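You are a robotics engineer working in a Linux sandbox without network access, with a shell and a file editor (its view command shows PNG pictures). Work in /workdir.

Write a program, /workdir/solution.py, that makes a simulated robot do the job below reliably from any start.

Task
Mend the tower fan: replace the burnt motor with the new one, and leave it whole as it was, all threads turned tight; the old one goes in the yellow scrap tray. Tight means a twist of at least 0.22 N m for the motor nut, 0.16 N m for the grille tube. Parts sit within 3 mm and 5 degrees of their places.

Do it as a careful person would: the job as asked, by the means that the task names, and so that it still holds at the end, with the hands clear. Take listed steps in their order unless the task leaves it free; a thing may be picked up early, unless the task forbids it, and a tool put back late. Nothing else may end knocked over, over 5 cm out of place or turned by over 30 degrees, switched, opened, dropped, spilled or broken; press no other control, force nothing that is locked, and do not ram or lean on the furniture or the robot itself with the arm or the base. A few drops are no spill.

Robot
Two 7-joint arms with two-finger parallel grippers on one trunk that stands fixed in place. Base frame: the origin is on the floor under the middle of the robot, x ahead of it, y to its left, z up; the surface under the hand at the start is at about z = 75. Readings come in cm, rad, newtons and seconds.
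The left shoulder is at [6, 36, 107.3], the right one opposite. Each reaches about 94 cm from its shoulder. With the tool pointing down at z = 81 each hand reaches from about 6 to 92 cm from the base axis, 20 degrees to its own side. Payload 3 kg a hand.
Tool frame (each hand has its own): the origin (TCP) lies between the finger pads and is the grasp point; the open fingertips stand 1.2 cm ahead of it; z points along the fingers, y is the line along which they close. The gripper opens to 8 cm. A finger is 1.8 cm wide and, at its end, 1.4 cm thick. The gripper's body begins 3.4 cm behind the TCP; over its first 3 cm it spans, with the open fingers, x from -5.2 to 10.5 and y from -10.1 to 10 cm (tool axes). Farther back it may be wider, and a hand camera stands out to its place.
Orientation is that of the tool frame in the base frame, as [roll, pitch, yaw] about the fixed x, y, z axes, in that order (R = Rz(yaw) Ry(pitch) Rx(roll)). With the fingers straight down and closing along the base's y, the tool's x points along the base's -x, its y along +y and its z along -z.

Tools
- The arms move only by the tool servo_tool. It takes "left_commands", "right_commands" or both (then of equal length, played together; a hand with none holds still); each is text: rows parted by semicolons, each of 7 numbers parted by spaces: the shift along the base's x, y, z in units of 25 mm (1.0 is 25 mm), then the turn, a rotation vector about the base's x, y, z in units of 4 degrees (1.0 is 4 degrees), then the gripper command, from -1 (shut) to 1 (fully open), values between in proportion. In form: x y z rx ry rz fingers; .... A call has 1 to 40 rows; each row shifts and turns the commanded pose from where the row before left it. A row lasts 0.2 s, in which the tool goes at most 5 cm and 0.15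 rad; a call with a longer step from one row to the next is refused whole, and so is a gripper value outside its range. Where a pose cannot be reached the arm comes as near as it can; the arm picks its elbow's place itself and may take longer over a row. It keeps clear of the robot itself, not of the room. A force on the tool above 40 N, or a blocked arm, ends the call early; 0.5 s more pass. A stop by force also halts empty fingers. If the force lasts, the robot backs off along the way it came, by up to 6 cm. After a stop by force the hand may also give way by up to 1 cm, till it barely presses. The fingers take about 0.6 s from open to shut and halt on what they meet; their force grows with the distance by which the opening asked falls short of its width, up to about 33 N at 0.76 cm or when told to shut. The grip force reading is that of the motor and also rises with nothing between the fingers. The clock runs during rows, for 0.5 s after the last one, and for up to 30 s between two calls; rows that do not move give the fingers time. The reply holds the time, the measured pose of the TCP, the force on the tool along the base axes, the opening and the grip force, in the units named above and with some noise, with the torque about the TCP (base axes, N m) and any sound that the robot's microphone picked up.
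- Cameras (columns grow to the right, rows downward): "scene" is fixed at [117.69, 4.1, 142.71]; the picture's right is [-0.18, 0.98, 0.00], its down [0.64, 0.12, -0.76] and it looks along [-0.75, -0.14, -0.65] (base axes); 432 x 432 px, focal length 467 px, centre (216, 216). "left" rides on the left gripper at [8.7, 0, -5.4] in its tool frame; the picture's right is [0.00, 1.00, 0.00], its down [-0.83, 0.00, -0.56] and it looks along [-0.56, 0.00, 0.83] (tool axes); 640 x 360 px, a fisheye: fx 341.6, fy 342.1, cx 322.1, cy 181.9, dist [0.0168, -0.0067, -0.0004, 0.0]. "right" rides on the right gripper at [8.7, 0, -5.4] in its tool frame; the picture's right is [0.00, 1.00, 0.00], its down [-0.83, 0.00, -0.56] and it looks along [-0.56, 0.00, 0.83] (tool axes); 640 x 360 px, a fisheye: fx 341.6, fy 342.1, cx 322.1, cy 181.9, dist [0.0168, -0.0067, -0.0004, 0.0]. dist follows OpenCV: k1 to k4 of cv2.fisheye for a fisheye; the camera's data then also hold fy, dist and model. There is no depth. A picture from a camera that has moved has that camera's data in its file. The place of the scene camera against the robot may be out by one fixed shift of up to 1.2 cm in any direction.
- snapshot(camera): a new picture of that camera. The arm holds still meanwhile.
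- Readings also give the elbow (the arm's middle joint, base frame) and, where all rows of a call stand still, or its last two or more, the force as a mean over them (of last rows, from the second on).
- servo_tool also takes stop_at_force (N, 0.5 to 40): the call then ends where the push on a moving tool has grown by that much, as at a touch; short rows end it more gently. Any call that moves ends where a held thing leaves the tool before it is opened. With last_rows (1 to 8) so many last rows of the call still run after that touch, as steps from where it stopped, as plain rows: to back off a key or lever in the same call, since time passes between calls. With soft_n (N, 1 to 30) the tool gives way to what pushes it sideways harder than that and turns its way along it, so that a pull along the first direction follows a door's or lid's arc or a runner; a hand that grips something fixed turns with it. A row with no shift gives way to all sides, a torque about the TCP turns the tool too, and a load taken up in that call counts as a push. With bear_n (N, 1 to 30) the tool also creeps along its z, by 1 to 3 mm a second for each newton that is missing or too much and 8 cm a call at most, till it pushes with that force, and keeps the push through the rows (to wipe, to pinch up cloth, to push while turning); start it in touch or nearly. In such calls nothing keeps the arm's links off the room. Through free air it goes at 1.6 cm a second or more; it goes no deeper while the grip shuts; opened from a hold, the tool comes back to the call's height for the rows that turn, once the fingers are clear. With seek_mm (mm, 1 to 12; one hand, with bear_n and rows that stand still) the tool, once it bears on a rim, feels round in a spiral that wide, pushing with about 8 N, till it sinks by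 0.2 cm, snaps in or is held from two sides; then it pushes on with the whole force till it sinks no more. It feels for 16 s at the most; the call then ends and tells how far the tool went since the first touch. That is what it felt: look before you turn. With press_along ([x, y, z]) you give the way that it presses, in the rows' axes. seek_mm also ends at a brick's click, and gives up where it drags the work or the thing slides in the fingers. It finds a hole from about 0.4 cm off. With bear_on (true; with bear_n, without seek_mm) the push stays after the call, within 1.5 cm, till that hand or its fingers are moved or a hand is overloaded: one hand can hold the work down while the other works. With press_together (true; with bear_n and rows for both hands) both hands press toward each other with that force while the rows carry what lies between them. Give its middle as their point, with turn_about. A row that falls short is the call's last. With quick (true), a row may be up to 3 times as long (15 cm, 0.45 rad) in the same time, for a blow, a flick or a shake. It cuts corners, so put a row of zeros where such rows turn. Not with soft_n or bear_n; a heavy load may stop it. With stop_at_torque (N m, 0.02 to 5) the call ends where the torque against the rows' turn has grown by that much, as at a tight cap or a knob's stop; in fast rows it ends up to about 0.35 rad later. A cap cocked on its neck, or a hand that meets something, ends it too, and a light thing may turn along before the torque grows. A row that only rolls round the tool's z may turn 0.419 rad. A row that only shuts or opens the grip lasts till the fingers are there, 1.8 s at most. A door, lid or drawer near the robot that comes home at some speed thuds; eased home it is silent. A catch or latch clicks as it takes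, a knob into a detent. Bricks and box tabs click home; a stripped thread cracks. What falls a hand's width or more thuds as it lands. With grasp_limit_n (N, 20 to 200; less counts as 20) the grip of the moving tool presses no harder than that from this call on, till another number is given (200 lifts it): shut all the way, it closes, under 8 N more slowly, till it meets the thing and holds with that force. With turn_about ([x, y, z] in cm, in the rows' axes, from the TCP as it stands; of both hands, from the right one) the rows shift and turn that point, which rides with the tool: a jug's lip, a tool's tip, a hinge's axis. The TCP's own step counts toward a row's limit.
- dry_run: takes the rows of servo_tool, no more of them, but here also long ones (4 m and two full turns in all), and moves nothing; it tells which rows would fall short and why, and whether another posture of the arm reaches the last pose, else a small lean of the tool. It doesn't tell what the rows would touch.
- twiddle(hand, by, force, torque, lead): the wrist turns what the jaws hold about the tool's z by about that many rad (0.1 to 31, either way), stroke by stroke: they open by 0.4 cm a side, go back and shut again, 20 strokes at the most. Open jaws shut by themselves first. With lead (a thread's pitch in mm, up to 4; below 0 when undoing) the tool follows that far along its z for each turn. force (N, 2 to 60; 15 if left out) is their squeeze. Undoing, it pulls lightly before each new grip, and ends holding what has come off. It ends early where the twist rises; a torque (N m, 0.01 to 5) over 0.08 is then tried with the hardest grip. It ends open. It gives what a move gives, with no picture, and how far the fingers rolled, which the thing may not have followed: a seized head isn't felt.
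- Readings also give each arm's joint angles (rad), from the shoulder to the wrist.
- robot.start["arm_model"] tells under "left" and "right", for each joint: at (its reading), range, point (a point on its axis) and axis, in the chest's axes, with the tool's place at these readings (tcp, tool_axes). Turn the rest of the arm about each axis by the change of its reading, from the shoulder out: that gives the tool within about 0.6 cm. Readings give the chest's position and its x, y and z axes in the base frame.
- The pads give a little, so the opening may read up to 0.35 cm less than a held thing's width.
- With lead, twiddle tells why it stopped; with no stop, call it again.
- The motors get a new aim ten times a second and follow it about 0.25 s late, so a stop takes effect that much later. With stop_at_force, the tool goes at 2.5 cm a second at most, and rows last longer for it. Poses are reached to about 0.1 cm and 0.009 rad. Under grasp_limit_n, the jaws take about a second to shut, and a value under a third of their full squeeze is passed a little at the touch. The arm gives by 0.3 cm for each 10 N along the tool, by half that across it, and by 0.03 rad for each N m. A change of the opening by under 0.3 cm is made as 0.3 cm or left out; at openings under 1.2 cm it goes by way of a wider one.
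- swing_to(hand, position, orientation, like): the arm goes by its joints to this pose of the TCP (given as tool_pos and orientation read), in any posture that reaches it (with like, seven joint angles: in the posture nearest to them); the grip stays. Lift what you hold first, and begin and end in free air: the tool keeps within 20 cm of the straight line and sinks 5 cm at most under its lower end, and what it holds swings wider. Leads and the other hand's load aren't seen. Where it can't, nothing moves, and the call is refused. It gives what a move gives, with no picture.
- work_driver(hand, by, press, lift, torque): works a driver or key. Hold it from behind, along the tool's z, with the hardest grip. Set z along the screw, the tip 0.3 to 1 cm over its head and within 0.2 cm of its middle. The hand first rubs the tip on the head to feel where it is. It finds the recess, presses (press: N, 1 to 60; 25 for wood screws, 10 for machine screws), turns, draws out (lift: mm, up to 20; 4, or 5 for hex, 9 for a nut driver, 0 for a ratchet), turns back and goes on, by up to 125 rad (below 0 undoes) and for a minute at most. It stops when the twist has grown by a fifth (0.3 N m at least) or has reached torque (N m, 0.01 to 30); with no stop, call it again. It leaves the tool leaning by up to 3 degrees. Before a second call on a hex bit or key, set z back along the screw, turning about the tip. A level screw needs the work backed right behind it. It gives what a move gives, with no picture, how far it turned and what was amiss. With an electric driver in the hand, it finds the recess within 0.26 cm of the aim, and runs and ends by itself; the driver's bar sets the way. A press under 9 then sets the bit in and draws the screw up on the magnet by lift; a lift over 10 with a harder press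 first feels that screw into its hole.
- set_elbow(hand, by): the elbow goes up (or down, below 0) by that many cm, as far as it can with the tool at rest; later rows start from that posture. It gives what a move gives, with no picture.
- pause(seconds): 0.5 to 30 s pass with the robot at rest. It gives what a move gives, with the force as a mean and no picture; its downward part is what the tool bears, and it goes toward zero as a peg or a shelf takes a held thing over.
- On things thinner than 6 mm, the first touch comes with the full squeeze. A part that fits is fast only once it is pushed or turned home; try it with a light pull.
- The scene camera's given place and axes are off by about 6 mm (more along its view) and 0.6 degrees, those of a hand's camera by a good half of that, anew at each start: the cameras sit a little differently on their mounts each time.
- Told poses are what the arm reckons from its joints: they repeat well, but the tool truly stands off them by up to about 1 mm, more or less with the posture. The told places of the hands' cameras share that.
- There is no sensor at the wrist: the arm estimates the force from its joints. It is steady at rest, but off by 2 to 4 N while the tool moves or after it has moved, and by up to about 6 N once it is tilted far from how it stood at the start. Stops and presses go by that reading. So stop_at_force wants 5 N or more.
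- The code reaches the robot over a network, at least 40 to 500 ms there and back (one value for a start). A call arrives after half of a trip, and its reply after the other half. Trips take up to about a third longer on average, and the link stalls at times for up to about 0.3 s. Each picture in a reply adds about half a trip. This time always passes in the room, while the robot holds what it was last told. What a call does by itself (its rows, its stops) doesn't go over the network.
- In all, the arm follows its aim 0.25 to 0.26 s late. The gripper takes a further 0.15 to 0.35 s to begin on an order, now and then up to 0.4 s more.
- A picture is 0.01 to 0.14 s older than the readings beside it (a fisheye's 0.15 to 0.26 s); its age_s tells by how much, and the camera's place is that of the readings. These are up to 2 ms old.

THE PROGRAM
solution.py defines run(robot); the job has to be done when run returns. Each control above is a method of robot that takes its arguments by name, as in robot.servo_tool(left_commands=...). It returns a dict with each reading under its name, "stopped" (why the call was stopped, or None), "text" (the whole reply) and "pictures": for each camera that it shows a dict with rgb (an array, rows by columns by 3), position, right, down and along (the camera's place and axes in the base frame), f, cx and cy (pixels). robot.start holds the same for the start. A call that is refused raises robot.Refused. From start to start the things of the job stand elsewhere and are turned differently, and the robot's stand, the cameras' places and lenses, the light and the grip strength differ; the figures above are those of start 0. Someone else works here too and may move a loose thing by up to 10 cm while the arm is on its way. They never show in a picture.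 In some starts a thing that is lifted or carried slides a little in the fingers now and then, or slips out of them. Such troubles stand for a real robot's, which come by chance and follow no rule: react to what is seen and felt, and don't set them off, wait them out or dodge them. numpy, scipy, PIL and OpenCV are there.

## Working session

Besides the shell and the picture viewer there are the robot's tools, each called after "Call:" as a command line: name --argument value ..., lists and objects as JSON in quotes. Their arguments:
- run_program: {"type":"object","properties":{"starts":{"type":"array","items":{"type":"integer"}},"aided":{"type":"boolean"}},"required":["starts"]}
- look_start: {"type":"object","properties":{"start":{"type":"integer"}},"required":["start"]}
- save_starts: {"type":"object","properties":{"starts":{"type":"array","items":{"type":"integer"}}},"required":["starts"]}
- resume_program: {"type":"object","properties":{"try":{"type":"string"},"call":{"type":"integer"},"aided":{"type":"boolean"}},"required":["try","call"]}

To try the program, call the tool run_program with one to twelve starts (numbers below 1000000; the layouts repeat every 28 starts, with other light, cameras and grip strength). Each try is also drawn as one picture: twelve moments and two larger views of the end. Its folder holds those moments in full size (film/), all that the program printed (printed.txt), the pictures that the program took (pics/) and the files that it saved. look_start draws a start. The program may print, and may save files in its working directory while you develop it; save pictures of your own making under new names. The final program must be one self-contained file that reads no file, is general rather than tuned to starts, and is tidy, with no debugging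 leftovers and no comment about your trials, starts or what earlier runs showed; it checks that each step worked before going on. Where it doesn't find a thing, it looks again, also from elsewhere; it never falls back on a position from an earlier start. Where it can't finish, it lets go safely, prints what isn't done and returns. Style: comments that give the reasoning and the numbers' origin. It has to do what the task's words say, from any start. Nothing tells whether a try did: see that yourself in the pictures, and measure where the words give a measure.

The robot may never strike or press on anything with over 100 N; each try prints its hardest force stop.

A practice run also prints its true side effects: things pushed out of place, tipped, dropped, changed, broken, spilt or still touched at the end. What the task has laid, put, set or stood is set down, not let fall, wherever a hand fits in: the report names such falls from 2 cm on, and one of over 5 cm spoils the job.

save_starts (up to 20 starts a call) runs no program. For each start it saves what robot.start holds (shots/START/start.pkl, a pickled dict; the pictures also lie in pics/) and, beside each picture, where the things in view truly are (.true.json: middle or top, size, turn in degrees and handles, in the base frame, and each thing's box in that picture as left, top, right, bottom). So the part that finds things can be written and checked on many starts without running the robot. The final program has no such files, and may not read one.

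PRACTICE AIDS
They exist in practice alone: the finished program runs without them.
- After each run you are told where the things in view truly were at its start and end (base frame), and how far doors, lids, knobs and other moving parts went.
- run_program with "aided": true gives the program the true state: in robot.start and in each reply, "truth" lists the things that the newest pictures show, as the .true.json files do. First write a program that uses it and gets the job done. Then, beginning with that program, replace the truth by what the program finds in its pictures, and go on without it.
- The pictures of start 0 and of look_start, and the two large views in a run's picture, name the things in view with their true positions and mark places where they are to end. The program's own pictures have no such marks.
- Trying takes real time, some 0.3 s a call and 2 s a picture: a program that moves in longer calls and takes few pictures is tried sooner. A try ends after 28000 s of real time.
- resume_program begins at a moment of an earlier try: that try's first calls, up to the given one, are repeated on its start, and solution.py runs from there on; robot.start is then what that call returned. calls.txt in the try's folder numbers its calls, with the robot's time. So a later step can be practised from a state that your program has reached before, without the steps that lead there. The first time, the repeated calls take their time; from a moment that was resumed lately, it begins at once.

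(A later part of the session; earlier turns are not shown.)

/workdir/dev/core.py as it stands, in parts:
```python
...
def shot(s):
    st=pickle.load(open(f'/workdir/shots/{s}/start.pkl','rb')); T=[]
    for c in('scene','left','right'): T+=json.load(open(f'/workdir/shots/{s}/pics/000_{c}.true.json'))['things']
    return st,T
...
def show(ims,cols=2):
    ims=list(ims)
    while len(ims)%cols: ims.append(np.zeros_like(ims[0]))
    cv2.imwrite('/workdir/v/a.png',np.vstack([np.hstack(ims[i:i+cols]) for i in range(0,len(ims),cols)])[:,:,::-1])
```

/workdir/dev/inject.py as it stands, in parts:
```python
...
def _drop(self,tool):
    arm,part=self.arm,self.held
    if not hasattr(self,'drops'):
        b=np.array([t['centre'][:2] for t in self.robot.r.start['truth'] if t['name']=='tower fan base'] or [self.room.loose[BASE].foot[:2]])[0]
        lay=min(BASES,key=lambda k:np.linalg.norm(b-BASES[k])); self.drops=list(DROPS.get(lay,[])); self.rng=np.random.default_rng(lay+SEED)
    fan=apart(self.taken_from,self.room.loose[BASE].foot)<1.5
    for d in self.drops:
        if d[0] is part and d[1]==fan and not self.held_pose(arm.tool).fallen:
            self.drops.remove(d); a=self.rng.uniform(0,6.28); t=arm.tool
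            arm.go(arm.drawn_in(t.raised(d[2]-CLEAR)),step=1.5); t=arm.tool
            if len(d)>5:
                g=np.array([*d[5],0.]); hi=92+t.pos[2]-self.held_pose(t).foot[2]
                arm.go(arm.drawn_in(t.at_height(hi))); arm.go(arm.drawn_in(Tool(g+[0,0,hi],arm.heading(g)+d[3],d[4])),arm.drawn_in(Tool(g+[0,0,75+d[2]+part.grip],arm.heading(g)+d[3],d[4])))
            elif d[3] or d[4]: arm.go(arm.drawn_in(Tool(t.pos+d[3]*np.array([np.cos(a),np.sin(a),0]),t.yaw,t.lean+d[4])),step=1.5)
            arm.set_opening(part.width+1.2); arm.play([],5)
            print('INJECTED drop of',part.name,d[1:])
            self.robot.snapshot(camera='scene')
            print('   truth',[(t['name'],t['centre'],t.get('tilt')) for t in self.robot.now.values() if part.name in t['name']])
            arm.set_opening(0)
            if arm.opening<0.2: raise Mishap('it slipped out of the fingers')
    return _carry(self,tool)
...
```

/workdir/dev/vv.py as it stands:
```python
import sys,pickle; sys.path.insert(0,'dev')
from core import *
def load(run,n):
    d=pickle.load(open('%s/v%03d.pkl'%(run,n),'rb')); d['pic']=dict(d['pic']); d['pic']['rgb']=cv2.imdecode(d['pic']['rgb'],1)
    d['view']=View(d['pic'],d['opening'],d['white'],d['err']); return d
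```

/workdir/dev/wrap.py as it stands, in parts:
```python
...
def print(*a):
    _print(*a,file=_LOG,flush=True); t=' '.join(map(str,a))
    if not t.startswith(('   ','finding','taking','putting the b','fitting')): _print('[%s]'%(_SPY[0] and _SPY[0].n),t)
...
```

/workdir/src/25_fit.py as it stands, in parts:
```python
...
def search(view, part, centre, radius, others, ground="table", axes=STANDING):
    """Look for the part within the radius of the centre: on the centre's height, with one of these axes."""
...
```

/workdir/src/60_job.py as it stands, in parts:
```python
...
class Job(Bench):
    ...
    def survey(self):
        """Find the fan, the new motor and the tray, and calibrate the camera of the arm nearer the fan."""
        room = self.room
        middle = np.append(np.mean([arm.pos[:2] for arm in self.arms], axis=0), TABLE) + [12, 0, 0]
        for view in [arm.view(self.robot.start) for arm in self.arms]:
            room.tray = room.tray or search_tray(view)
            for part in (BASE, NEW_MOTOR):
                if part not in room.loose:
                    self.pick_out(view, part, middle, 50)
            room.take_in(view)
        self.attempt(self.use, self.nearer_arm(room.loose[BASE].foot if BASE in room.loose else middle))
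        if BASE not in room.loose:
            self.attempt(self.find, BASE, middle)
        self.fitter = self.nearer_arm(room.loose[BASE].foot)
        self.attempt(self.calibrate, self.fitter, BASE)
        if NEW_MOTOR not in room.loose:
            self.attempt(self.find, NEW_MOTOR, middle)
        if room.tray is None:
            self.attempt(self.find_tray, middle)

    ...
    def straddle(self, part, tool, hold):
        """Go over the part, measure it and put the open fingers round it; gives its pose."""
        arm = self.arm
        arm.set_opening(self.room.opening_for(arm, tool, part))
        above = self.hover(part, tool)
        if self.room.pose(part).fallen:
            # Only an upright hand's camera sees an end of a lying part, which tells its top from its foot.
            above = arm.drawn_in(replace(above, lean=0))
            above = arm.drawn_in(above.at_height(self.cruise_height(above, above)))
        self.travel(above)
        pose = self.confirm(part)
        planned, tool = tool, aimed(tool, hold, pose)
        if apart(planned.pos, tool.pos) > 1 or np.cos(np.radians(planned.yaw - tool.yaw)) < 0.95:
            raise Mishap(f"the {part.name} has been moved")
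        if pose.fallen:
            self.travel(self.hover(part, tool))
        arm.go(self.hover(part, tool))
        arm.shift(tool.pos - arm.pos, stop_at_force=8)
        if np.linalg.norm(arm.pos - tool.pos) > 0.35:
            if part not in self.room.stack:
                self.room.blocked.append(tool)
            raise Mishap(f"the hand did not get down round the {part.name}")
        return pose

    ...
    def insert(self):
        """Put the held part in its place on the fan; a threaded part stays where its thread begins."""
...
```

View /workdir/v/a.png

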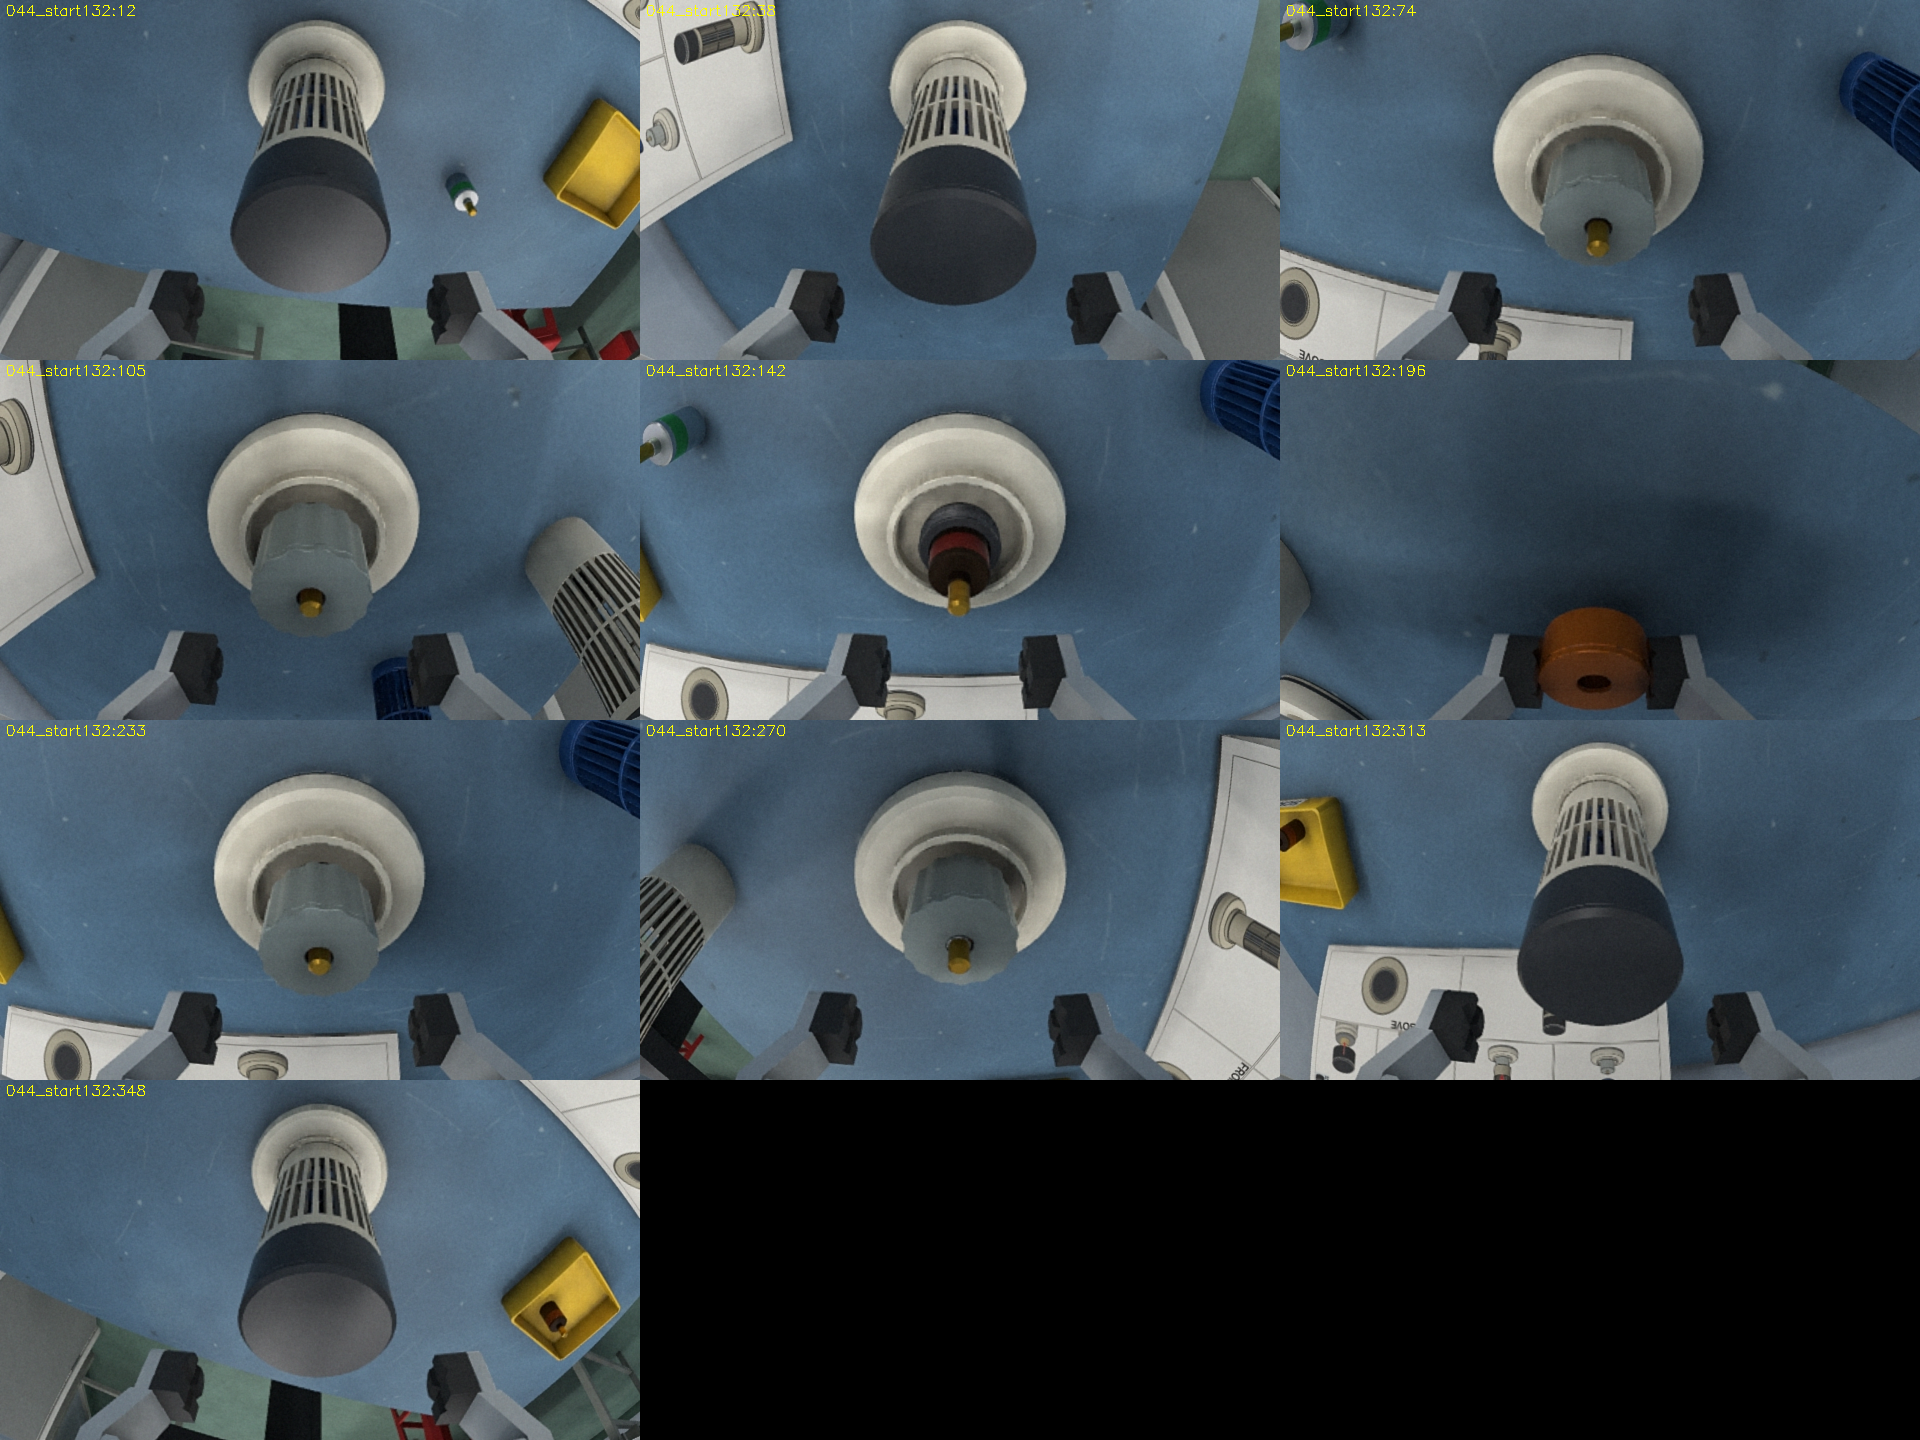

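```bash
cd /workdir && cat dev/tw.py; python3 dev/tw.py nut '04[14]*'; python3 dev/tw.py tube '04[14]*'
```

```text
import re,sys,glob
for f in sorted(sum([glob.glob('runs/%s/log.txt'%a) for a in sys.argv[2:]],[])):
    print(f); sec=''; out=[]
    for l in list(open(f))+['end']:
        if not l.startswith(('   ','again')):
            if out: print('  ',' '.join(out))
            sec=l.strip(); out=[]
        if not(sec.startswith('fit') and sys.argv[1] in sec): continue
        if l.startswith('again'): out.append('\n    AGAIN')
        m=re.search(r' t(-?\d+) -> \[(.*?)\].*F\[(.*?)\] T\[(.*?)\] w(\S+) (?:E\[.*?\] )?bear_n=(\d+)',l)
        if m:
            t,z,tz=int(m.group(1)),m.group(2).split()[2],m.group(4).split()[2]
            out.append(tz if t==-5 and len(out) and 'z' not in out[-1][:0] and last==-5 else '%s[%d z%s w%s] %s'%('\n     ' if t==0 else '',t,z,m.group(5),tz)); last=t
        if 'pop' in l or 'snap' in l: out+=re.findall('pop|snap',l)
runs/041_start112/log.txt
   
     [0 z81.14 w4.45] 0.09 [-229 z81.02 w4.45] -0.01 
     [0 z81.08 w4.42] 0.05 [-229 z80.92 w4.42] 0.02 
     [0 z80.86 w4.45] 0.21 [-229 z80.71 w4.45] 0.12 
     [0 z80.71 w4.45] 0.17 [-229 z80.55 w4.42] 0.12 
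     [0 z80.64 w4.42] 0.19 [-184 z80.47 w4.42] 0.34 [-5 z80.39 w4.42] 0.57 0.42 0.41
runs/041_start113/log.txt
   
     [0 z81.09 w4.42] 0.05 [-229 z80.95 w4.39] 0.01 
     [0 z80.96 w4.42] 0.05 [-229 z80.82 w4.42] 0.12 
     [0 z80.72 w4.44] 0.08 [-229 z80.57 w4.44] 0.1 
     [0 z80.73 w4.32] 0.05 [-229 z80.6 w4.32] 0.15 
     [0 z80.63 w4.44] 0.06 [-184 z80.54 w4.44] 0.32 [-5 z80.32 w4.44] 0.22 0.37 0.1 0.13 0.52 0.49 0.54
runs/041_start114/log.txt
   
     [0 z81.07 w4.44] 0.02 [-229 z80.94 w4.44] 0.06 
     [0 z80.94 w4.41] -0.01 [-229 z80.78 w4.41] 0.06 
     [0 z80.82 w4.41] 0.16 [-229 z80.72 w4.41] 0. 
     [0 z80.76 w4.41] 0.12 [-229 z80.63 w4.41] 0.13 
     [0 z80.67 w4.41] -0.01 [-184 z80.56 w4.41] 0.31 [-5 z80.56 w4.41] 0.4 0.53
runs/041_start115/log.txt
   
     [0 z81.09 w4.43] 0. [-229 z80.96 w4.43] 0. 
     [0 z80.96 w4.43] -0.01 [-229 z80.82 w4.43] -0.03 
     [0 z80.87 w4.39] 0.02 [-229 z80.72 w4.39] -0.07 
     [0 z80.74 w4.43] 0.02 [-229 z80.57 w4.43] 0.03 
     [0 z80.61 w4.43] -0.03 [-184 z80.48 w4.43] 0.19 [-5 z80.44 w4.43] 0.49 0.49
runs/041_start116/log.txt
   
     [0 z81.1 w4.37] 0.08 [-229 z81.01 w4.34] 0.03 
     [0 z81. w4.43] 0.1 [-229 z80.88 w4.43] 0.05 
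     [0 z80.8 w4.34] -0.01 [-229 z80.67 w4.34] 0.06 
     [0 z80.78 w4.37] 0.12 [-229 z80.61 w4.37] 0.23 
     [0 z80.64 w4.40] 0.18 [-184 z80.53 w4.40] -0.04 [-5 z80.52 w4.40] 0.11 0.16 0.16 0.24 0.3 0.37 0.59 0.55
runs/041_start117/log.txt
   
     [0 z80.99 w4.40] 0.15 [-229 z80.88 w4.40] 0.2 
     [0 z81.06 w4.38] 0.21 [-229 z80.9 w4.37] 0.31 
     [0 z80.91 w4.47] 0.24 [-229 z80.76 w4.47] 0.08 
     [0 z80.79 w4.35] 0.24 [-229 z80.66 w4.35] 0.19 
     [0 z80.57 w4.42] 0.29 [-184 z80.44 w4.42] 0.43 [-5 z80.36 w4.45] 0.46 0.79
runs/041_start118/log.txt
   
     [0 z81.08 w4.39] 0.24 [-229 z80.93 w4.39] -0.09 
     [0 z81.05 w4.42] 0.22 [-229 z80.85 w4.42] 0.27 
     [0 z80.86 w4.42] 0.06 [-229 z80.71 w4.42] 0.02 
     [0 z80.72 w4.42] 0.03 [-229 z80.56 w4.42] -0.06 
     [0 z80.67 w4.42] -0.03 [-184 z80.37 w4.37] 0.17 [-5 z80.31 w4.32] 0.19 0.5 0.44 0.73
runs/041_start119/log.txt
runs/041_start120/log.txt
   
     [0 z81.13 w4.40] 0.04 [-229 z81.03 w4.40] 0.07 
     [0 z81.03 w4.38] -0.07 [-229 z80.93 w4.38] 0.1 
     [0 z80.9 w4.45] -0.02 [-229 z80.81 w4.45] 0.02 
     [0 z80.79 w4.35] 0.2 [-229 z80.71 w4.35] -0.06 
     [0 z80.68 w4.40] 0.06 [-184 z80.59 w4.42] 0.45 [-5 z80.48 w4.42] 0.44 0.3
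runs/041_start121/log.txt
   
     [0 z81.08 w4.32] 0.05 [-229 z80.97 w4.32] 0.08 
     [0 z81.05 w4.44] 0.14 [-229 z80.9 w4.44] 0.08 
     [0 z80.84 w4.44] 0.11 [-229 z80.69 w4.44] 0.11 
     [0 z80.76 w4.37] 0.04 [-229 z80.6 w4.30] 0.03 
     [0 z80.53 w4.44] -0.05 [-184 z80.43 w4.44] 0.52 [-5 z80.36 w4.44] 0.56 0.22
runs/041_start122/log.txt
   
     [0 z81.03 w4.45] 0.03 [-229 z80.89 w4.45] -0.01 
     [0 z80.98 w4.37] -0.15 [-229 z80.84 w4.37] -0.04 
     [0 z80.85 w4.45] -0.02 [-229 z80.72 w4.45] 0.07 
     [0 z80.75 w4.41] 0. [-229 z80.58 w4.41] -0.03 
     [0 z80.64 w4.37] 0.12 [-184 z80.5 w4.37] 0.65 [-5 z80.51 w4.37] 0.5 0.5
runs/041_start123/log.txt
   
     [0 z81.04 w4.40] -0.08 [-229 z80.92 w4.40] 0.13 
     [0 z80.94 w4.42] -0.1 [-229 z80.86 w4.40] -0.19 
     [0 z80.85 w4.42] -0.12 [-229 z80.73 w4.42] -0.07 
     [0 z80.65 w4.42] 0. [-229 z80.54 w4.42] -0.07 
     [0 z80.61 w4.40] -0.22 [-184 z80.48 w4.31] 0.05 [-5 z80.47 w4.31] 0.28 0.46
runs/044_start124/log.txt
   
     [0 z81.11 w4.33] 0.04 [-229 z81.01 w4.33] -0.04 
     [0 z80.99 w4.40] -0.04 [-229 z80.88 w4.40] 0.02 
     [0 z80.91 w4.40] -0.11 [-229 z80.79 w4.40] 0.01 
     [0 z80.72 w4.37] 0.08 [-229 z80.58 w4.37] 0.08 
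     [0 z80.59 w4.44] 0.15 [-184 z80.46 w4.40] 0.38 [-5 z80.36 w4.37] 0.33 0.21 0.43 0.74
runs/044_start125/log.txt
   
     [0 z81.05 w4.42] 0.01 [-229 z80.87 w4.42] 0.05 
     [0 z80.92 w4.47] 0.15 [-229 z80.77 w4.47] 0.2 
     [0 z80.83 w4.32] 0.09 [-229 z80.68 w4.32] 0.06 
     [0 z80.67 w4.45] 0.1 [-229 z80.5 w4.45] -0.04 
     [0 z80.56 w4.45] 0.17 [-184 z80.4 w4.45] 0.48 [-5 z80.23 w4.37] 0.13 0.64 0.54
runs/044_start126/log.txt
runs/044_start127/log.txt
   
     [0 z81.15 w4.46] 0.08 [-229 z81. w4.46] 0.03 
     [0 z80.92 w4.43] 0.13 [-229 z80.8 w4.43] -0.05 
     [0 z80.86 w4.36] 0.04 [-229 z80.71 w4.36] -0.09 
     [0 z80.67 w4.46] -0.03 [-229 z80.52 w4.46] 0.26 
     [0 z80.66 w4.38] 0.02 [-184 z80.52 w4.37] 0.33 [-5 z80.51 w4.37] 0.45 0.55
runs/044_start128/log.txt
   
     [0 z81.04 w4.44] 0.1 [-229 z80.94 w4.42] -0.17 
     [0 z81.04 w4.39] 0.01 [-229 z80.94 w4.39] -0.02 
     [0 z80.93 w4.39] 0.16 [-229 z80.78 w4.39] -0.12 
     [0 z80.78 w4.42] 0.2 [-229 z80.62 w4.42] 0.03 
     [0 z80.68 w4.39] -0.21 [-184 z80.57 w4.39] 0.19 [-5 z80.57 w4.39] 0.25 0.32 0.24 0.46
runs/044_start129/log.txt
   
     [0 z81.03 w4.45] 0.08 [-229 z80.9 w4.45] -0.04 
     [0 z80.97 w4.37] 0.12 [-229 z80.82 w4.37] 0.01 
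     [0 z80.8 w4.41] 0.18 [-229 z80.67 w4.41] 0.09 
     [0 z80.71 w4.45] 0.02 [-229 z80.54 w4.45] 0.08 
     [0 z80.64 w4.33] 0.18 [-184 z80.51 w4.33] 0.02 [-5 z80.51 w4.33] 0.13 0.39 0.43 0.57
runs/044_start130/log.txt
   
     [0 z81.15 w4.45] 0.06 [-229 z81. w4.45] 0.34 
     [0 z80.86 w4.39] 0.22 [-229 z80.72 w4.39] 0.15 
     [0 z80.87 w4.43] 0.27 [-229 z80.74 w4.41] 0.21 
     [0 z80.74 w4.45] 0.07 [-229 z80.62 w4.45] 0.14 
     [0 z80.58 w4.45] 0.02 [-184 z80.3 w4.35] 0.28 [-5 z80.19 w4.39] 0.46 0.44 0.59 0.45 0.53
runs/044_start131/log.txt
   
     [0 z81.08 w4.41] -0.2 [-229 z80.94 w4.41] -0.24 
     [0 z81.04 w4.45] -0.15 [-229 z80.9 w4.45] -0.15 
     [0 z80.8 w4.45] -0.17 [-229 z80.69 w4.45] -0.18 
     [0 z80.66 w4.37] -0.02 [-229 z80.56 w4.37] -0.36 
     [0 z80.64 w4.45] -0.17 [-184 z80.56 w4.45] 0.09 [-5 z80.55 w4.45] 0.33 0.25
runs/044_start132/log.txt
   
     [0 z81.08 w4.44] -0.17 [-229 z80.99 w4.44] -0.05 
     [0 z80.96 w4.32] -0.28 [-229 z80.89 w4.32] 0.06 
     [0 z80.88 w4.44] 0.06 [-229 z80.76 w4.44] -0.1 
     [0 z80.74 w4.44] -0.03 [-229 z80.64 w4.44] -0.06 
     [0 z80.61 w4.32] 0.05 [-184 z80.51 w4.32] 0.28 [-5 z80.52 w4.32] 0.31 0.45
runs/044_start133/log.txt
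   
     [0 z81.14 w4.37] -0.11 [-229 z80.96 w4.37] -0.08 
     [0 z81. w4.45] -0.04 [-229 z80.83 w4.45] -0.03 
     [0 z80.89 w4.37] -0.11 [-229 z80.75 w4.37] -0.01 
     [0 z80.75 w4.41] -0.04 [-229 z80.58 w4.41] -0.09 
     [0 z80.58 w4.45] -0.05 [-184 z80.46 w4.45] 0.16 [-5 z80.4 w4.45] 0.18 0.13 0.48 0.45
runs/044_start134/log.txt
   
     [0 z81.1 w4.36] -0.01 [-229 z80.95 w4.36] 0.03 
     [0 z81.01 w4.43] -0.02 [-229 z80.84 w4.43] -0.04 
     [0 z80.85 w4.42] -0.08 [-229 z80.73 w4.42] 0.1 
     [0 z80.71 w4.32] 0.02 [-229 z80.57 w4.32] 0.01 
     [0 z80.62 w4.45] -0.04 [-184 z80.49 w4.45] 0.33 [-5 z80.48 w4.45] 0.4 0.57
runs/044_start135/log.txt
   
     [0 z81.17 w4.41] -0.09 [-229 z80.98 w4.41] -0.06 
     [0 z81.06 w4.42] -0.1 [-229 z80.9 w4.41] -0.21 
     [0 z80.92 w4.44] -0.04 [-229 z80.79 w4.44] -0.08 
     [0 z80.7 w4.44] -0.05 [-229 z80.53 w4.44] -0.16 
     [0 z80.57 w4.40] -0.13 [-184 z80.35 w4.32] 0.18 [-5 z80.34 w4.32] 0.18 0.45
runs/041_start112/log.txt
   
     [0 z90.16 w5.64] 0.05 [-255 z89.93 w5.64] 0.01 
     [0 z89.95 w5.68] 0.13 [-255 z89.73 w5.64] 0.13 
     [0 z89.76 w5.61] -0.02 [-210 z89.54 w5.58] 0.23 [-5 z89.53 w5.58] 0.47 0.72 
     [0 z91.23 w5.64] 0.19
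runs/041_start113/log.txt
   pop 
     [0 z90.05 w5.66] 0.18 snap [-255 z89.84 w5.64] 0.07 
     [0 z89.85 w5.64] 0.17 [-255 z89.61 w5.62] -0.03 
     [0 z89.64 w5.59] 0.03 [-210 z89.46 w5.59] 0.37 [-5 z89.45 w5.57] 0.58 0.56 
     [0 z91.42 w5.64] 0.04
runs/041_start114/log.txt
   
     [0 z90.11 w5.63] 0.13 [-255 z89.88 w5.63] 0.13 
     [0 z89.94 w5.60] 0.06 [-255 z89.69 w5.56] 0.02 
     [0 z89.69 w5.63] -0.01 [-210 z89.51 w5.60] 0.31 [-5 z89.5 w5.60] 0.58 0.72 
     [0 z91.35 w5.67] -0.06
runs/041_start115/log.txt
   
     [0 z90.09 w5.62] -0.02 [-255 z89.83 w5.62] -0.14 
     [0 z89.89 w5.69] 0.09 [-255 z89.63 w5.65] 0.04 
     [0 z89.64 w5.65] 0.04 [-210 z89.44 w5.62] 0.41 [-5 z89.44 w5.62] 0.6 0.68 
     [0 z91.37 w5.69] -0.08
runs/041_start116/log.txt
   
     [0 z90.18 w5.64] 0.1 [-255 z89.96 w5.64] 0.03 pop 
     [0 z89.96 w5.58] 0.03 [-255 z89.74 w5.55] 0.01 snap 
     [0 z89.77 w5.70] -0.03 [-210 z89.58 w5.64] 0.3 [-5 z89.57 w5.64] 0.64 0.73 
     [0 z91.38 w5.70] -0.1
runs/041_start117/log.txt
   
     [0 z90.14 w5.67] 0.35 [-255 z89.91 w5.66] 0.2 
     [0 z89.89 w5.66] 0.22 [-255 z89.68 w5.64] 0.17 
     [0 z89.7 w5.59] 0.28 [-210 z89.52 w5.57] 0.45 [-5 z89.51 w5.57] 0.69 0.63 
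     [0 z91.4 w5.63] 0.26
runs/041_start118/log.txt
   
     [0 z90.13 w5.64] 0.13 [-255 z89.88 w5.64] 0.14 
     [0 z89.92 w5.59] 0.1 [-255 z89.68 w5.56] 0. 
     [0 z89.68 w5.64] 0.03 [-210 z89.5 w5.64] 0.31 [-5 z89.49 w5.64] 0.44 0.5 
     [0 z91.34 w5.72] -0.08
runs/041_start119/log.txt
runs/041_start120/log.txt
   
     [0 z90. w5.62] -0.12 [-255 z89.84 w5.62] -0.01 pop 
     [0 z89.81 w5.58] -0.04 [-255 z89.62 w5.58] -0.09 snap 
     [0 z89.59 w5.65] 0. [-210 z89.45 w5.65] 0.14 [-5 z89.44 w5.65] 0.74 0.66 
     [0 z91.33 w5.70] -0.03
runs/041_start121/log.txt
   
     [0 z90.1 w5.66] 0.06 [-255 z89.88 w5.66] 0.01 
     [0 z89.92 w5.63] 0.02 [-255 z89.69 w5.59] 0.07 
     [0 z89.7 w5.59] -0.05 pop [-210 z89.5 w5.59] 0.27 snap [-5 z89.5 w5.59] 0.36 0.65 
     [0 z91.4 w5.63] 0.01
runs/041_start122/log.txt
   
     [0 z90.12 w5.62] 0.06 [-255 z89.87 w5.62] 0. 
     [0 z89.9 w5.66] 0.24 [-255 z89.67 w5.66] -0.01 
     [0 z89.68 w5.62] 0.11 [-210 z89.49 w5.58] 0.26 [-5 z89.49 w5.58] 0.91 0.47 
     [0 z91.26 w5.66] 0.05
runs/041_start123/log.txt
   pop 
     [0 z90.14 w5.60] -0.22 [-255 z89.92 w5.60] -0.23 snap pop 
     [0 z89.91 w5.63] -0.1 [-255 z89.69 w5.63] -0.2 snap 
     [0 z89.7 w5.60] -0.08 [-210 z89.53 w5.57] 0.07 [-5 z89.52 w5.57] 0.4 0.46 
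     [0 z91.39 w5.66] -0.02
runs/044_start124/log.txt
   pop 
     [0 z89.99 w5.62] 0.01 [-255 z89.79 w5.62] 0.09 snap 
     [0 z89.74 w5.62] -0.01 [-255 z89.57 w5.62] -0.05 
     [0 z89.54 w5.59] 0.09 [-210 z89.39 w5.59] 0.23 [-5 z89.38 w5.59] 0.67 0.73 pop snap 
     [0 z91.42 w5.62] 0.05
runs/044_start125/log.txt
   pop 
     [0 z90.1 w5.67] 0.11 [-255 z89.85 w5.67] 0.26 snap 
     [0 z89.92 w5.62] 0.18 [-255 z89.63 w5.59] 0.09 
     [0 z89.65 w5.64] -0.01 [-210 z89.47 w5.64] 0.29 [-5 z89.45 w5.62] 0.34 0.48 0.98 
     [0 z91.36 w5.67] -0.09
runs/044_start126/log.txt
runs/044_start127/log.txt
   
     [0 z90.15 w5.60] 0.09 [-255 z89.91 w5.60] 0.01 
     [0 z89.95 w5.69] 0.07 [-255 z89.72 w5.69] -0.08 
     [0 z89.73 w5.67] 0.26 [-210 z89.52 w5.65] 0.2 [-5 z89.51 w5.65] 0.89 0.7 
     [0 z91.47 w5.71] 0.01
runs/044_start128/log.txt
   
    AGAIN 
     [0 z90.16 w5.59] -0.1 pop [-255 z89.9 w5.56] 0.03 snap 
     [0 z89.92 w5.64] -0.1 [-255 z89.69 w5.64] -0.04 pop 
     [0 z89.71 w5.62] 0.05 snap [-210 z89.5 w5.61] 0. [-5 z89.49 w5.61] 0.74 0.66 
     [0 z91.43 w5.69] -0.23
runs/044_start129/log.txt
   
     [0 z90.19 w5.62] 0.09 [-255 z89.94 w5.59] 0.11 
     [0 z89.97 w5.66] 0.02 [-255 z89.73 w5.62] 0.07 
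     [0 z89.73 w5.66] -0.05 [-210 z89.57 w5.66] 0.31 [-5 z89.56 w5.66] 0.64 0.71 
     [0 z91.34 w5.74] 0.01
runs/044_start130/log.txt
   
     [0 z90.1 w5.62] 0.1 [-255 z89.91 w5.60] 0.05 
     [0 z89.91 w5.66] 0.08 [-255 z89.69 w5.66] 0.1 
     [0 z89.68 w5.62] 0.09 [-210 z89.51 w5.60] 0.42 [-5 z89.5 w5.60] 0.75 0.7 
     [0 z91.38 w5.66] 0.03
runs/044_start131/log.txt
   
     [0 z90.13 w5.62] -0.17 [-255 z89.89 w5.59] -0.06 pop 
     [0 z89.91 w5.66] -0.2 [-255 z89.7 w5.66] -0.17 snap 
     [0 z89.63 w5.62] -0.03 [-210 z89.47 w5.62] 0.05 [-5 z89.47 w5.62] 0.39 0.54 
     [0 z91.38 w5.70] -0.2
runs/044_start132/log.txt
   
     [0 z90.14 w5.60] 0.06 [-255 z90. w5.56] 0.08 pop 
     [0 z89.94 w5.60] -0.11 [-255 z89.8 w5.60] -0.25 snap pop 
     [0 z89.72 w5.64] -0.01 [-210 z89.61 w5.64] 0.02 [-5 z89.58 w5.64] 0. 0.04 0.08 0.1 0.02 snap 0.45 0.7 
     [0 z91.44 w5.72] 0.15
runs/044_start133/log.txt
   pop 
     [0 z90.13 w5.59] 0. [-255 z89.89 w5.59] -0.08 snap 
     [0 z89.9 w5.62] -0.03 [-255 z89.63 w5.62] 0.01 pop 
     [0 z89.7 w5.66] -0.02 snap [-210 z89.48 w5.62] 0.05 [-5 z89.47 w5.66] 0.69 0.6 
     [0 z91.43 w5.70] -0.03
runs/044_start134/log.txt
   pop 
     [0 z90.09 w5.58] 0. snap [-255 z89.85 w5.58] 0.07 
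     [0 z89.89 w5.62] -0.07 [-255 z89.65 w5.60] 0.02 
     [0 z89.67 w5.64] 0.14 [-210 z89.49 w5.64] 0.31 [-5 z89.45 w5.64] 0.56 0.61 
     [0 z91.34 w5.71] -0.04
runs/044_start135/log.txt
   
     [0 z90.11 w5.66] -0.09 [-255 z89.89 w5.65] -0.1 
     [0 z89.88 w5.60] 0.09 [-255 z89.65 w5.60] -0.14 
     [0 z89.69 w5.63] -0.12 [-210 z89.5 w5.62] 0.24 [-5 z89.49 w5.60] 0.23 0.33 
     [0 z91.29 w5.63] -0.32
```

```bash
cd /workdir && tail -32 runs/044_start126/log.txt | sed -E 's/ +/ /g; s/\[ /[/g; s/ \]/]/g; s/stop_at_force/saf/; s/d\[0\. 0\. 0\.\] //' | cut -c1-330; tail -12 runs/044_start126/calls.txt | cut -c1-400
```

```text
 held motor nut slide 0.00 best other e0.50 c0.84 nominal 
 #204 417s(3) r n9 d[0. 0. 7.25] t0 -> [43.95 -13.94 86.3] y30.4 l0.0 F[-0.6 0.6 0.2] T[0.07 -0.2 0.03] w4.39 E[17 -33 138] 
 #205 look 
 held motor nut slide 0.00 best other e0.56 c0.96 nominal 
 #206 421s(4) r n12 d[18.49 -1.49 0.04] t-10 -> [62.47 -15.45 86.34] y20.1 l-0.2 F[0.9 0.7 0.4] T[0.02 -0.12 -0.09] w4.39 E[28 -35 131] 
 #207 look 
 held motor nut slide 0.00 best other e0.34 c1.00 nominal 
 sight base [62.44 -15.45 75.] e0.90 c0.95 
 #208 423s(2) r n3 d[-0.03 0.01 0.] t0 -> [62.47 -15.45 86.34] y20.1 l-0.2 F[0.7 0.7 0.5] T[0.01 -0.12 -0.1] w4.39 E[28 -35 131] 
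 #209 425s(2) r n6 d[-0.03 0.01 -1.2] t0 -> [62.36 -15.41 85.14] y20.1 l-0.2 F[0.9 -0.2 2.9] T[0.1 0.13 0.01] w4.39 E[29 -35 131] saf=6 
 #210 427s(3) r n6 d[0.08 -0.03 -2.1] t0 -> [62.49 -15.4 83.04] y20.1 l-0.2 F[1.7 0.2 0.5] T[0.12 0.28 0.08] w4.39 E[30 -35 130] saf=6 
 #211 428s(1) r n2 d[-0.05 -0.04 -0.1] t0 -> [62.39 -15.47 82.94] y20.1 l-0.2 F[0.2 -0.8 0.5] T[0.19 0.09 0.06] w4.39 E[30 -35 130] saf=6 
 #212 432s(5) r n17 d[0.05 0.03 -2.3] t0 -> [62.43 -15.52 80.98] y20.1 l-0.1 F[1.4 -0.3 1.] T[0.01 0.21 -0.05] w4.39 E[31 -35 129] saf=6 stopped in row 15 (right hand): FORCE
 #213 433s(2) r n1 t0 -> [62.43 -15.53 80.99] y20.1 l-0.1 F[-0.1 0.5 0.6] T[-0.04 0.03 0.01] w6.19 E[31 -35 129] 
 #214 435s(1) r n6 d[0. 0. 4.41] t0 -> [62.43 -15.46 85.36] y20.1 l-0.1 F[1.4 -0.2 -0.7] T[0.09 0.04 0.17] w6.19 E[28 -35 131] 
 #215 look 
 sight base [62.54 -16.1 75.] e0.91 c0.99 
 sight motor nut [62.54 -16.13 78.62] e0.85 c0.94 
 #216 437s(1) r n1 t0 -> [62.43 -15.46 85.36] y20.1 l-0.1 F[1.5 -0.2 -0.7] T[0.08 0.03 0.15] w6.19 E[28 -35 131] 
 #217 438s(1) r n3 d[0.11 -0.64 0.04] t-0 -> [62.56 -16.12 85.42] y20.1 l-0.1 F[0.7 0.3 -0.3] T[-0.03 -0.09 0.26] w6.19 E[28 -35 131] 
 #218 look 
 sight base [62.56 -16.09 75.] e0.90 c0.95 
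 sight motor nut [62.53 -16.1 78.64] e0.89 c0.93 
 #219 440s(1) r n3 d[-0.03 0.02 -0.02] t-0 -> [62.57 -16.13 85.41] y20.1 l0.0 F[1.1 0.6 -2.] T[-0.1 -0.04 0.26] w6.19 E[28 -35 131] 
 #220 443s(2) r n10 d[-0.04 0.03 -4.27] t0 -> [62.53 -16.14 81.22] y20.1 l0.1 F[-0.5 -0.5 1.5] T[0.1 -0.16 0.14] w6.19 E[30 -35 129] saf=8 
 #221 444s(1) r n1 t0 -> [62.53 -16.14 81.23] y20.1 l0.0 F[-0.5 -0.7 1.5] T[0.11 -0.14 0.14] w6.19 E[30 -35 129] 
 #222 447s(2) r n10 d[0. 0. 0.5] t184 -> [62.52 -16.02 81.8] y-165.0 l0.5 F[1.1 0.2 0.] T[-0.12 0.15 0.04] w6.19 E[33 -44 124] the right forearm leant on something, up to 19 N|stopped in row 10 (right hand): the arm was blocked (forearm on something outside)
Not done: fitting the motor nut, and all that follows it (Unfinished('the arm has met something')).
 #223 448s(1) r n40 d[-19.75 -13.33 32.22] t-178 -> [62.33 -15.84 82.15] y-164.7 l0.5 F[2.1 0.6 -2.2] T[-0.2 0.21 0.06] w6.19 E[32 -44 125] the right forearm leant on something, up to 32 N|stopped in row 2 (right hand): the arm was blocked
 swing 41
The hand could not be drawn back (Unfinished('the arm has met something')).
REAL 646 s, cpu 17 s, calls 223, pics 48
212 431.9 s servo_tool
213 433.3 s servo_tool
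214 435.2 s servo_tool
215 435.5 s snapshot
216 436.8 s servo_tool
217 438.2 s servo_tool
218 438.4 s snapshot
219 440.2 s servo_tool
220 442.9 s servo_tool
221 443.9 s servo_tool
222 446.8 s servo_tool
223 447.9 s servo_tool
```

```bash
cd /workdir && python3 - <<'E'
import re,glob,numpy as np
# elbow lateral position versus roll relative to middle yaw, per run
for f in sorted(glob.glob('runs/044*/log.txt')):
    rows=[]
    for l in open(f):
        m=re.search(r'#(\d+) \S+ ([lr]) n\d+ .*?-> \[(.*?)\] y(\S+) l(\S+) .* E\[(.*?)\]',l)
        if m:
            p=np.array(m.group(3).split(),float); e=np.array(m.group(6).split(),float); s=1 if m.group(2)=='l' else -1
            sh=np.array([6,36*s,107.3]); head=np.degrees(np.arctan2(*(p-sh)[1::-1])); mid=head-45*s
            roll=(float(m.group(4))-mid+180)%360-180
            o=(p-sh)[:2]/np.linalg.norm((p-sh)[:2]); lat=(e-sh)[:2]@[-o[1],o[0]]
            rows.append((s,roll,lat*s,abs(e[1]),np.linalg.norm((p-sh)[:2]),int(m.group(1)),float(m.group(5))))
    a=np.array(rows); i=a[:,3].argmax()
    print(f[5:18],'max|Ey| %d at #%d side %d roll %.0f lean %.0f reach %.0f'%(a[i,3],a[i,5],a[i,0],a[i,1],a[i,6],a[i,4]),end=' | ')
    for s in (1,-1):
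        b=a[(a[:,0]==s)&(abs(a[:,6])<3)]
        if len(b)<30: continue
        print('side',s,'r%.0f'%np.median(b[:,4]),[ '%.0f'%np.median(b[(b[:,1]>=lo)&(b[:,1]<lo+30),2]) if ((b[:,1]>=lo)&(b[:,1]<lo+30)).any() else '.' for lo in range(-150,150,30)],end='')
    print()
E
```

```text
044_start124/ max|Ey| 39 at #1 side -1 roll -45 lean -0 reach 36 | side 1 r74 ['8', '8', '6', '6', '.', '3', '1', '-0', '-0', '-3']
044_start125/ max|Ey| 39 at #1 side -1 roll -45 lean -0 reach 37 | side 1 r64 ['6', '10', '7', '8', '2', '2', '1', '-1', '.', '-3']
044_start126/ max|Ey| 44 at #222 side -1 roll 131 lean 0 reach 60 | side -1 r60 ['-2', '-0', '2', '3', '5', '.', '0', '.', '.', '13']
044_start127/ max|Ey| 41 at #322 side -1 roll -45 lean -0 reach 36 | side -1 r72 ['-4', '-2', '-1', '1', '5', '4', '1', '.', '.', '8']
044_start128/ max|Ey| 41 at #189 side -1 roll -45 lean 0 reach 37 | side -1 r77 ['-0', '-2', '-0', '0', '.', '-2', '3', '.', '.', '5']
044_start129/ max|Ey| 42 at #194 side -1 roll -45 lean 0 reach 37 | side 1 r76 ['8', '6', '5', '4', '4', '.', '1', '.', '.', '-3']
044_start130/ max|Ey| 40 at #1 side -1 roll -45 lean 0 reach 36 | side 1 r70 ['10', '9', '7', '6', '.', '1', '1', '.', '.', '-3']
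044_start131/ max|Ey| 47 at #182 side -1 roll -45 lean 0 reach 37 | side 1 r71 ['9', '9', '7', '6', '.', '.', '1', '1', '.', '-2']
044_start132/ max|Ey| 40 at #135 side 1 roll 45 lean -0 reach 59 | side 1 r77 ['6', '5', '4', '3', '.', '2', '-0', '.', '.', '-3']
044_start133/ max|Ey| 51 at #184 side -1 roll -45 lean 0 reach 37 | side 1 r76 ['6', '7', '5', '5', '5', '4', '1', '0', '.', '-2']
044_start134/ max|Ey| 41 at #373 side -1 roll -45 lean 0 reach 37 | side -1 r75 ['2', '-2', '-1', '1', '.', '11', '11', '.', '.', '7']
044_start135/ max|Ey| 47 at #182 side -1 roll -45 lean 0 reach 37 | side 1 r74 ['8', '8', '6', '3', '.', '-1', '-0', '.', '.', '-4']
```

```bash
cd /workdir && python3 - <<'E'
import sys; sys.path.insert(0,'dev')
from vv import *
ims=[]
for s in range(28):
    st,tr=shot(s)[:2]
    import json,glob
    t={}
    for f in glob.glob('shots/%d/pics/*.true.json'%s)+glob.glob('shots/%d/*.true.json'%s):
        j=json.load(open(f)); 
        for x in (j if isinstance(j,list) else j.get('things',j.get('truth'))): t[x['name']]=x
    print(s,{k[:9]:np.round(v.get('centre',v.get('top')))[:2].astype(int).tolist() for k,v in t.items() if k in('tower fan base','new motor') or 'tray' in k or 'leaf' in k})
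    im=st['pictures']['scene']['rgb'].copy(); cv2.putText(im,str(s),(5,20),0,.7,(255,255,0),2); ims.append(cv2.resize(im,(270,270)))
show(ims,7)
E
```

```text
0 {'tower fan': [62, -34], 'new motor': [50, 11], 'yellow sc': [45, -7]}
1 {'tower fan': [74, 5], 'new motor': [68, 20], 'yellow sc': [55, 0]}
2 {'tower fan': [74, 12], 'new motor': [64, 0], 'yellow sc': [80, -10]}
3 {'tower fan': [77, 14], 'new motor': [63, 13], 'yellow sc': [60, -8]}
4 {'tower fan': [74, 18], 'new motor': [65, 28], 'yellow sc': [66, -10]}
5 {'tower fan': [78, 14], 'new motor': [69, 3], 'yellow sc': [78, -19]}
6 {'tower fan': [75, 11], 'new motor': [61, -18], 'yellow sc': [74, -11]}
7 {'tower fan': [76, 12], 'new motor': [85, 2], 'yellow sc': [78, -13]}
8 {'tower fan': [79, 10], 'new motor': [62, -8], 'yellow sc': [82, -25]}
9 {'tower fan': [79, 11], 'new motor': [78, -5], 'yellow sc': [80, -20]}
10 {'tower fan': [66, 15], 'new motor': [88, 6], 'yellow sc': [77, -7]}
11 {'tower fan': [73, 6], 'new motor': [60, 0], 'yellow sc': [68, -12]}
12 {'tower fan': [75, 8], 'new motor': [65, 14], 'yellow sc': [55, -5]}
13 {'tower fan': [66, 16], 'new motor': [76, 27], 'yellow sc': [75, -4]}
14 {'tower fan': [67, -37], 'new motor': [52, -12], 'yellow sc': [55, 4]}
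15 {'tower fan': [73, -40], 'new motor': [60, -3], 'yellow sc': [46, -12]}
16 {'tower fan': [78, -2], 'new motor': [77, 9], 'yellow sc': [72, -24]}
17 {'tower fan': [79, 16], 'new motor': [69, -4], 'yellow sc': [87, -7]}
18 {'tower fan': [74, 17], 'new motor': [64, 4], 'yellow sc': [79, -2]}
19 {'tower fan': [70, 6], 'new motor': [69, -6], 'yellow sc': [76, -18]}
20 {'tower fan': [82, 29], 'new motor': [76, 14], 'yellow sc': [82, -4]}
21 {'tower fan': [76, 6], 'new motor': [63, -11], 'yellow sc': [74, -15]}
22 {'tower fan': [73, -41], 'new motor': [46, 7], 'yellow sc': [60, 2]}
23 {'tower fan': [76, 15], 'new motor': [89, 8], 'yellow sc': [83, -9]}
24 {'tower fan': [79, 28], 'new motor': [66, 7], 'yellow sc': [76, -9]}
25 {'tower fan': [71, 11], 'new motor': [56, 8], 'yellow sc': [61, -11]}
26 {'tower fan': [73, 25], 'new motor': [84, 16], 'yellow sc': [77, -2]}
27 {'tower fan': [88, -5], 'new motor': [64, 24], 'yellow sc': [55, -5]}
```

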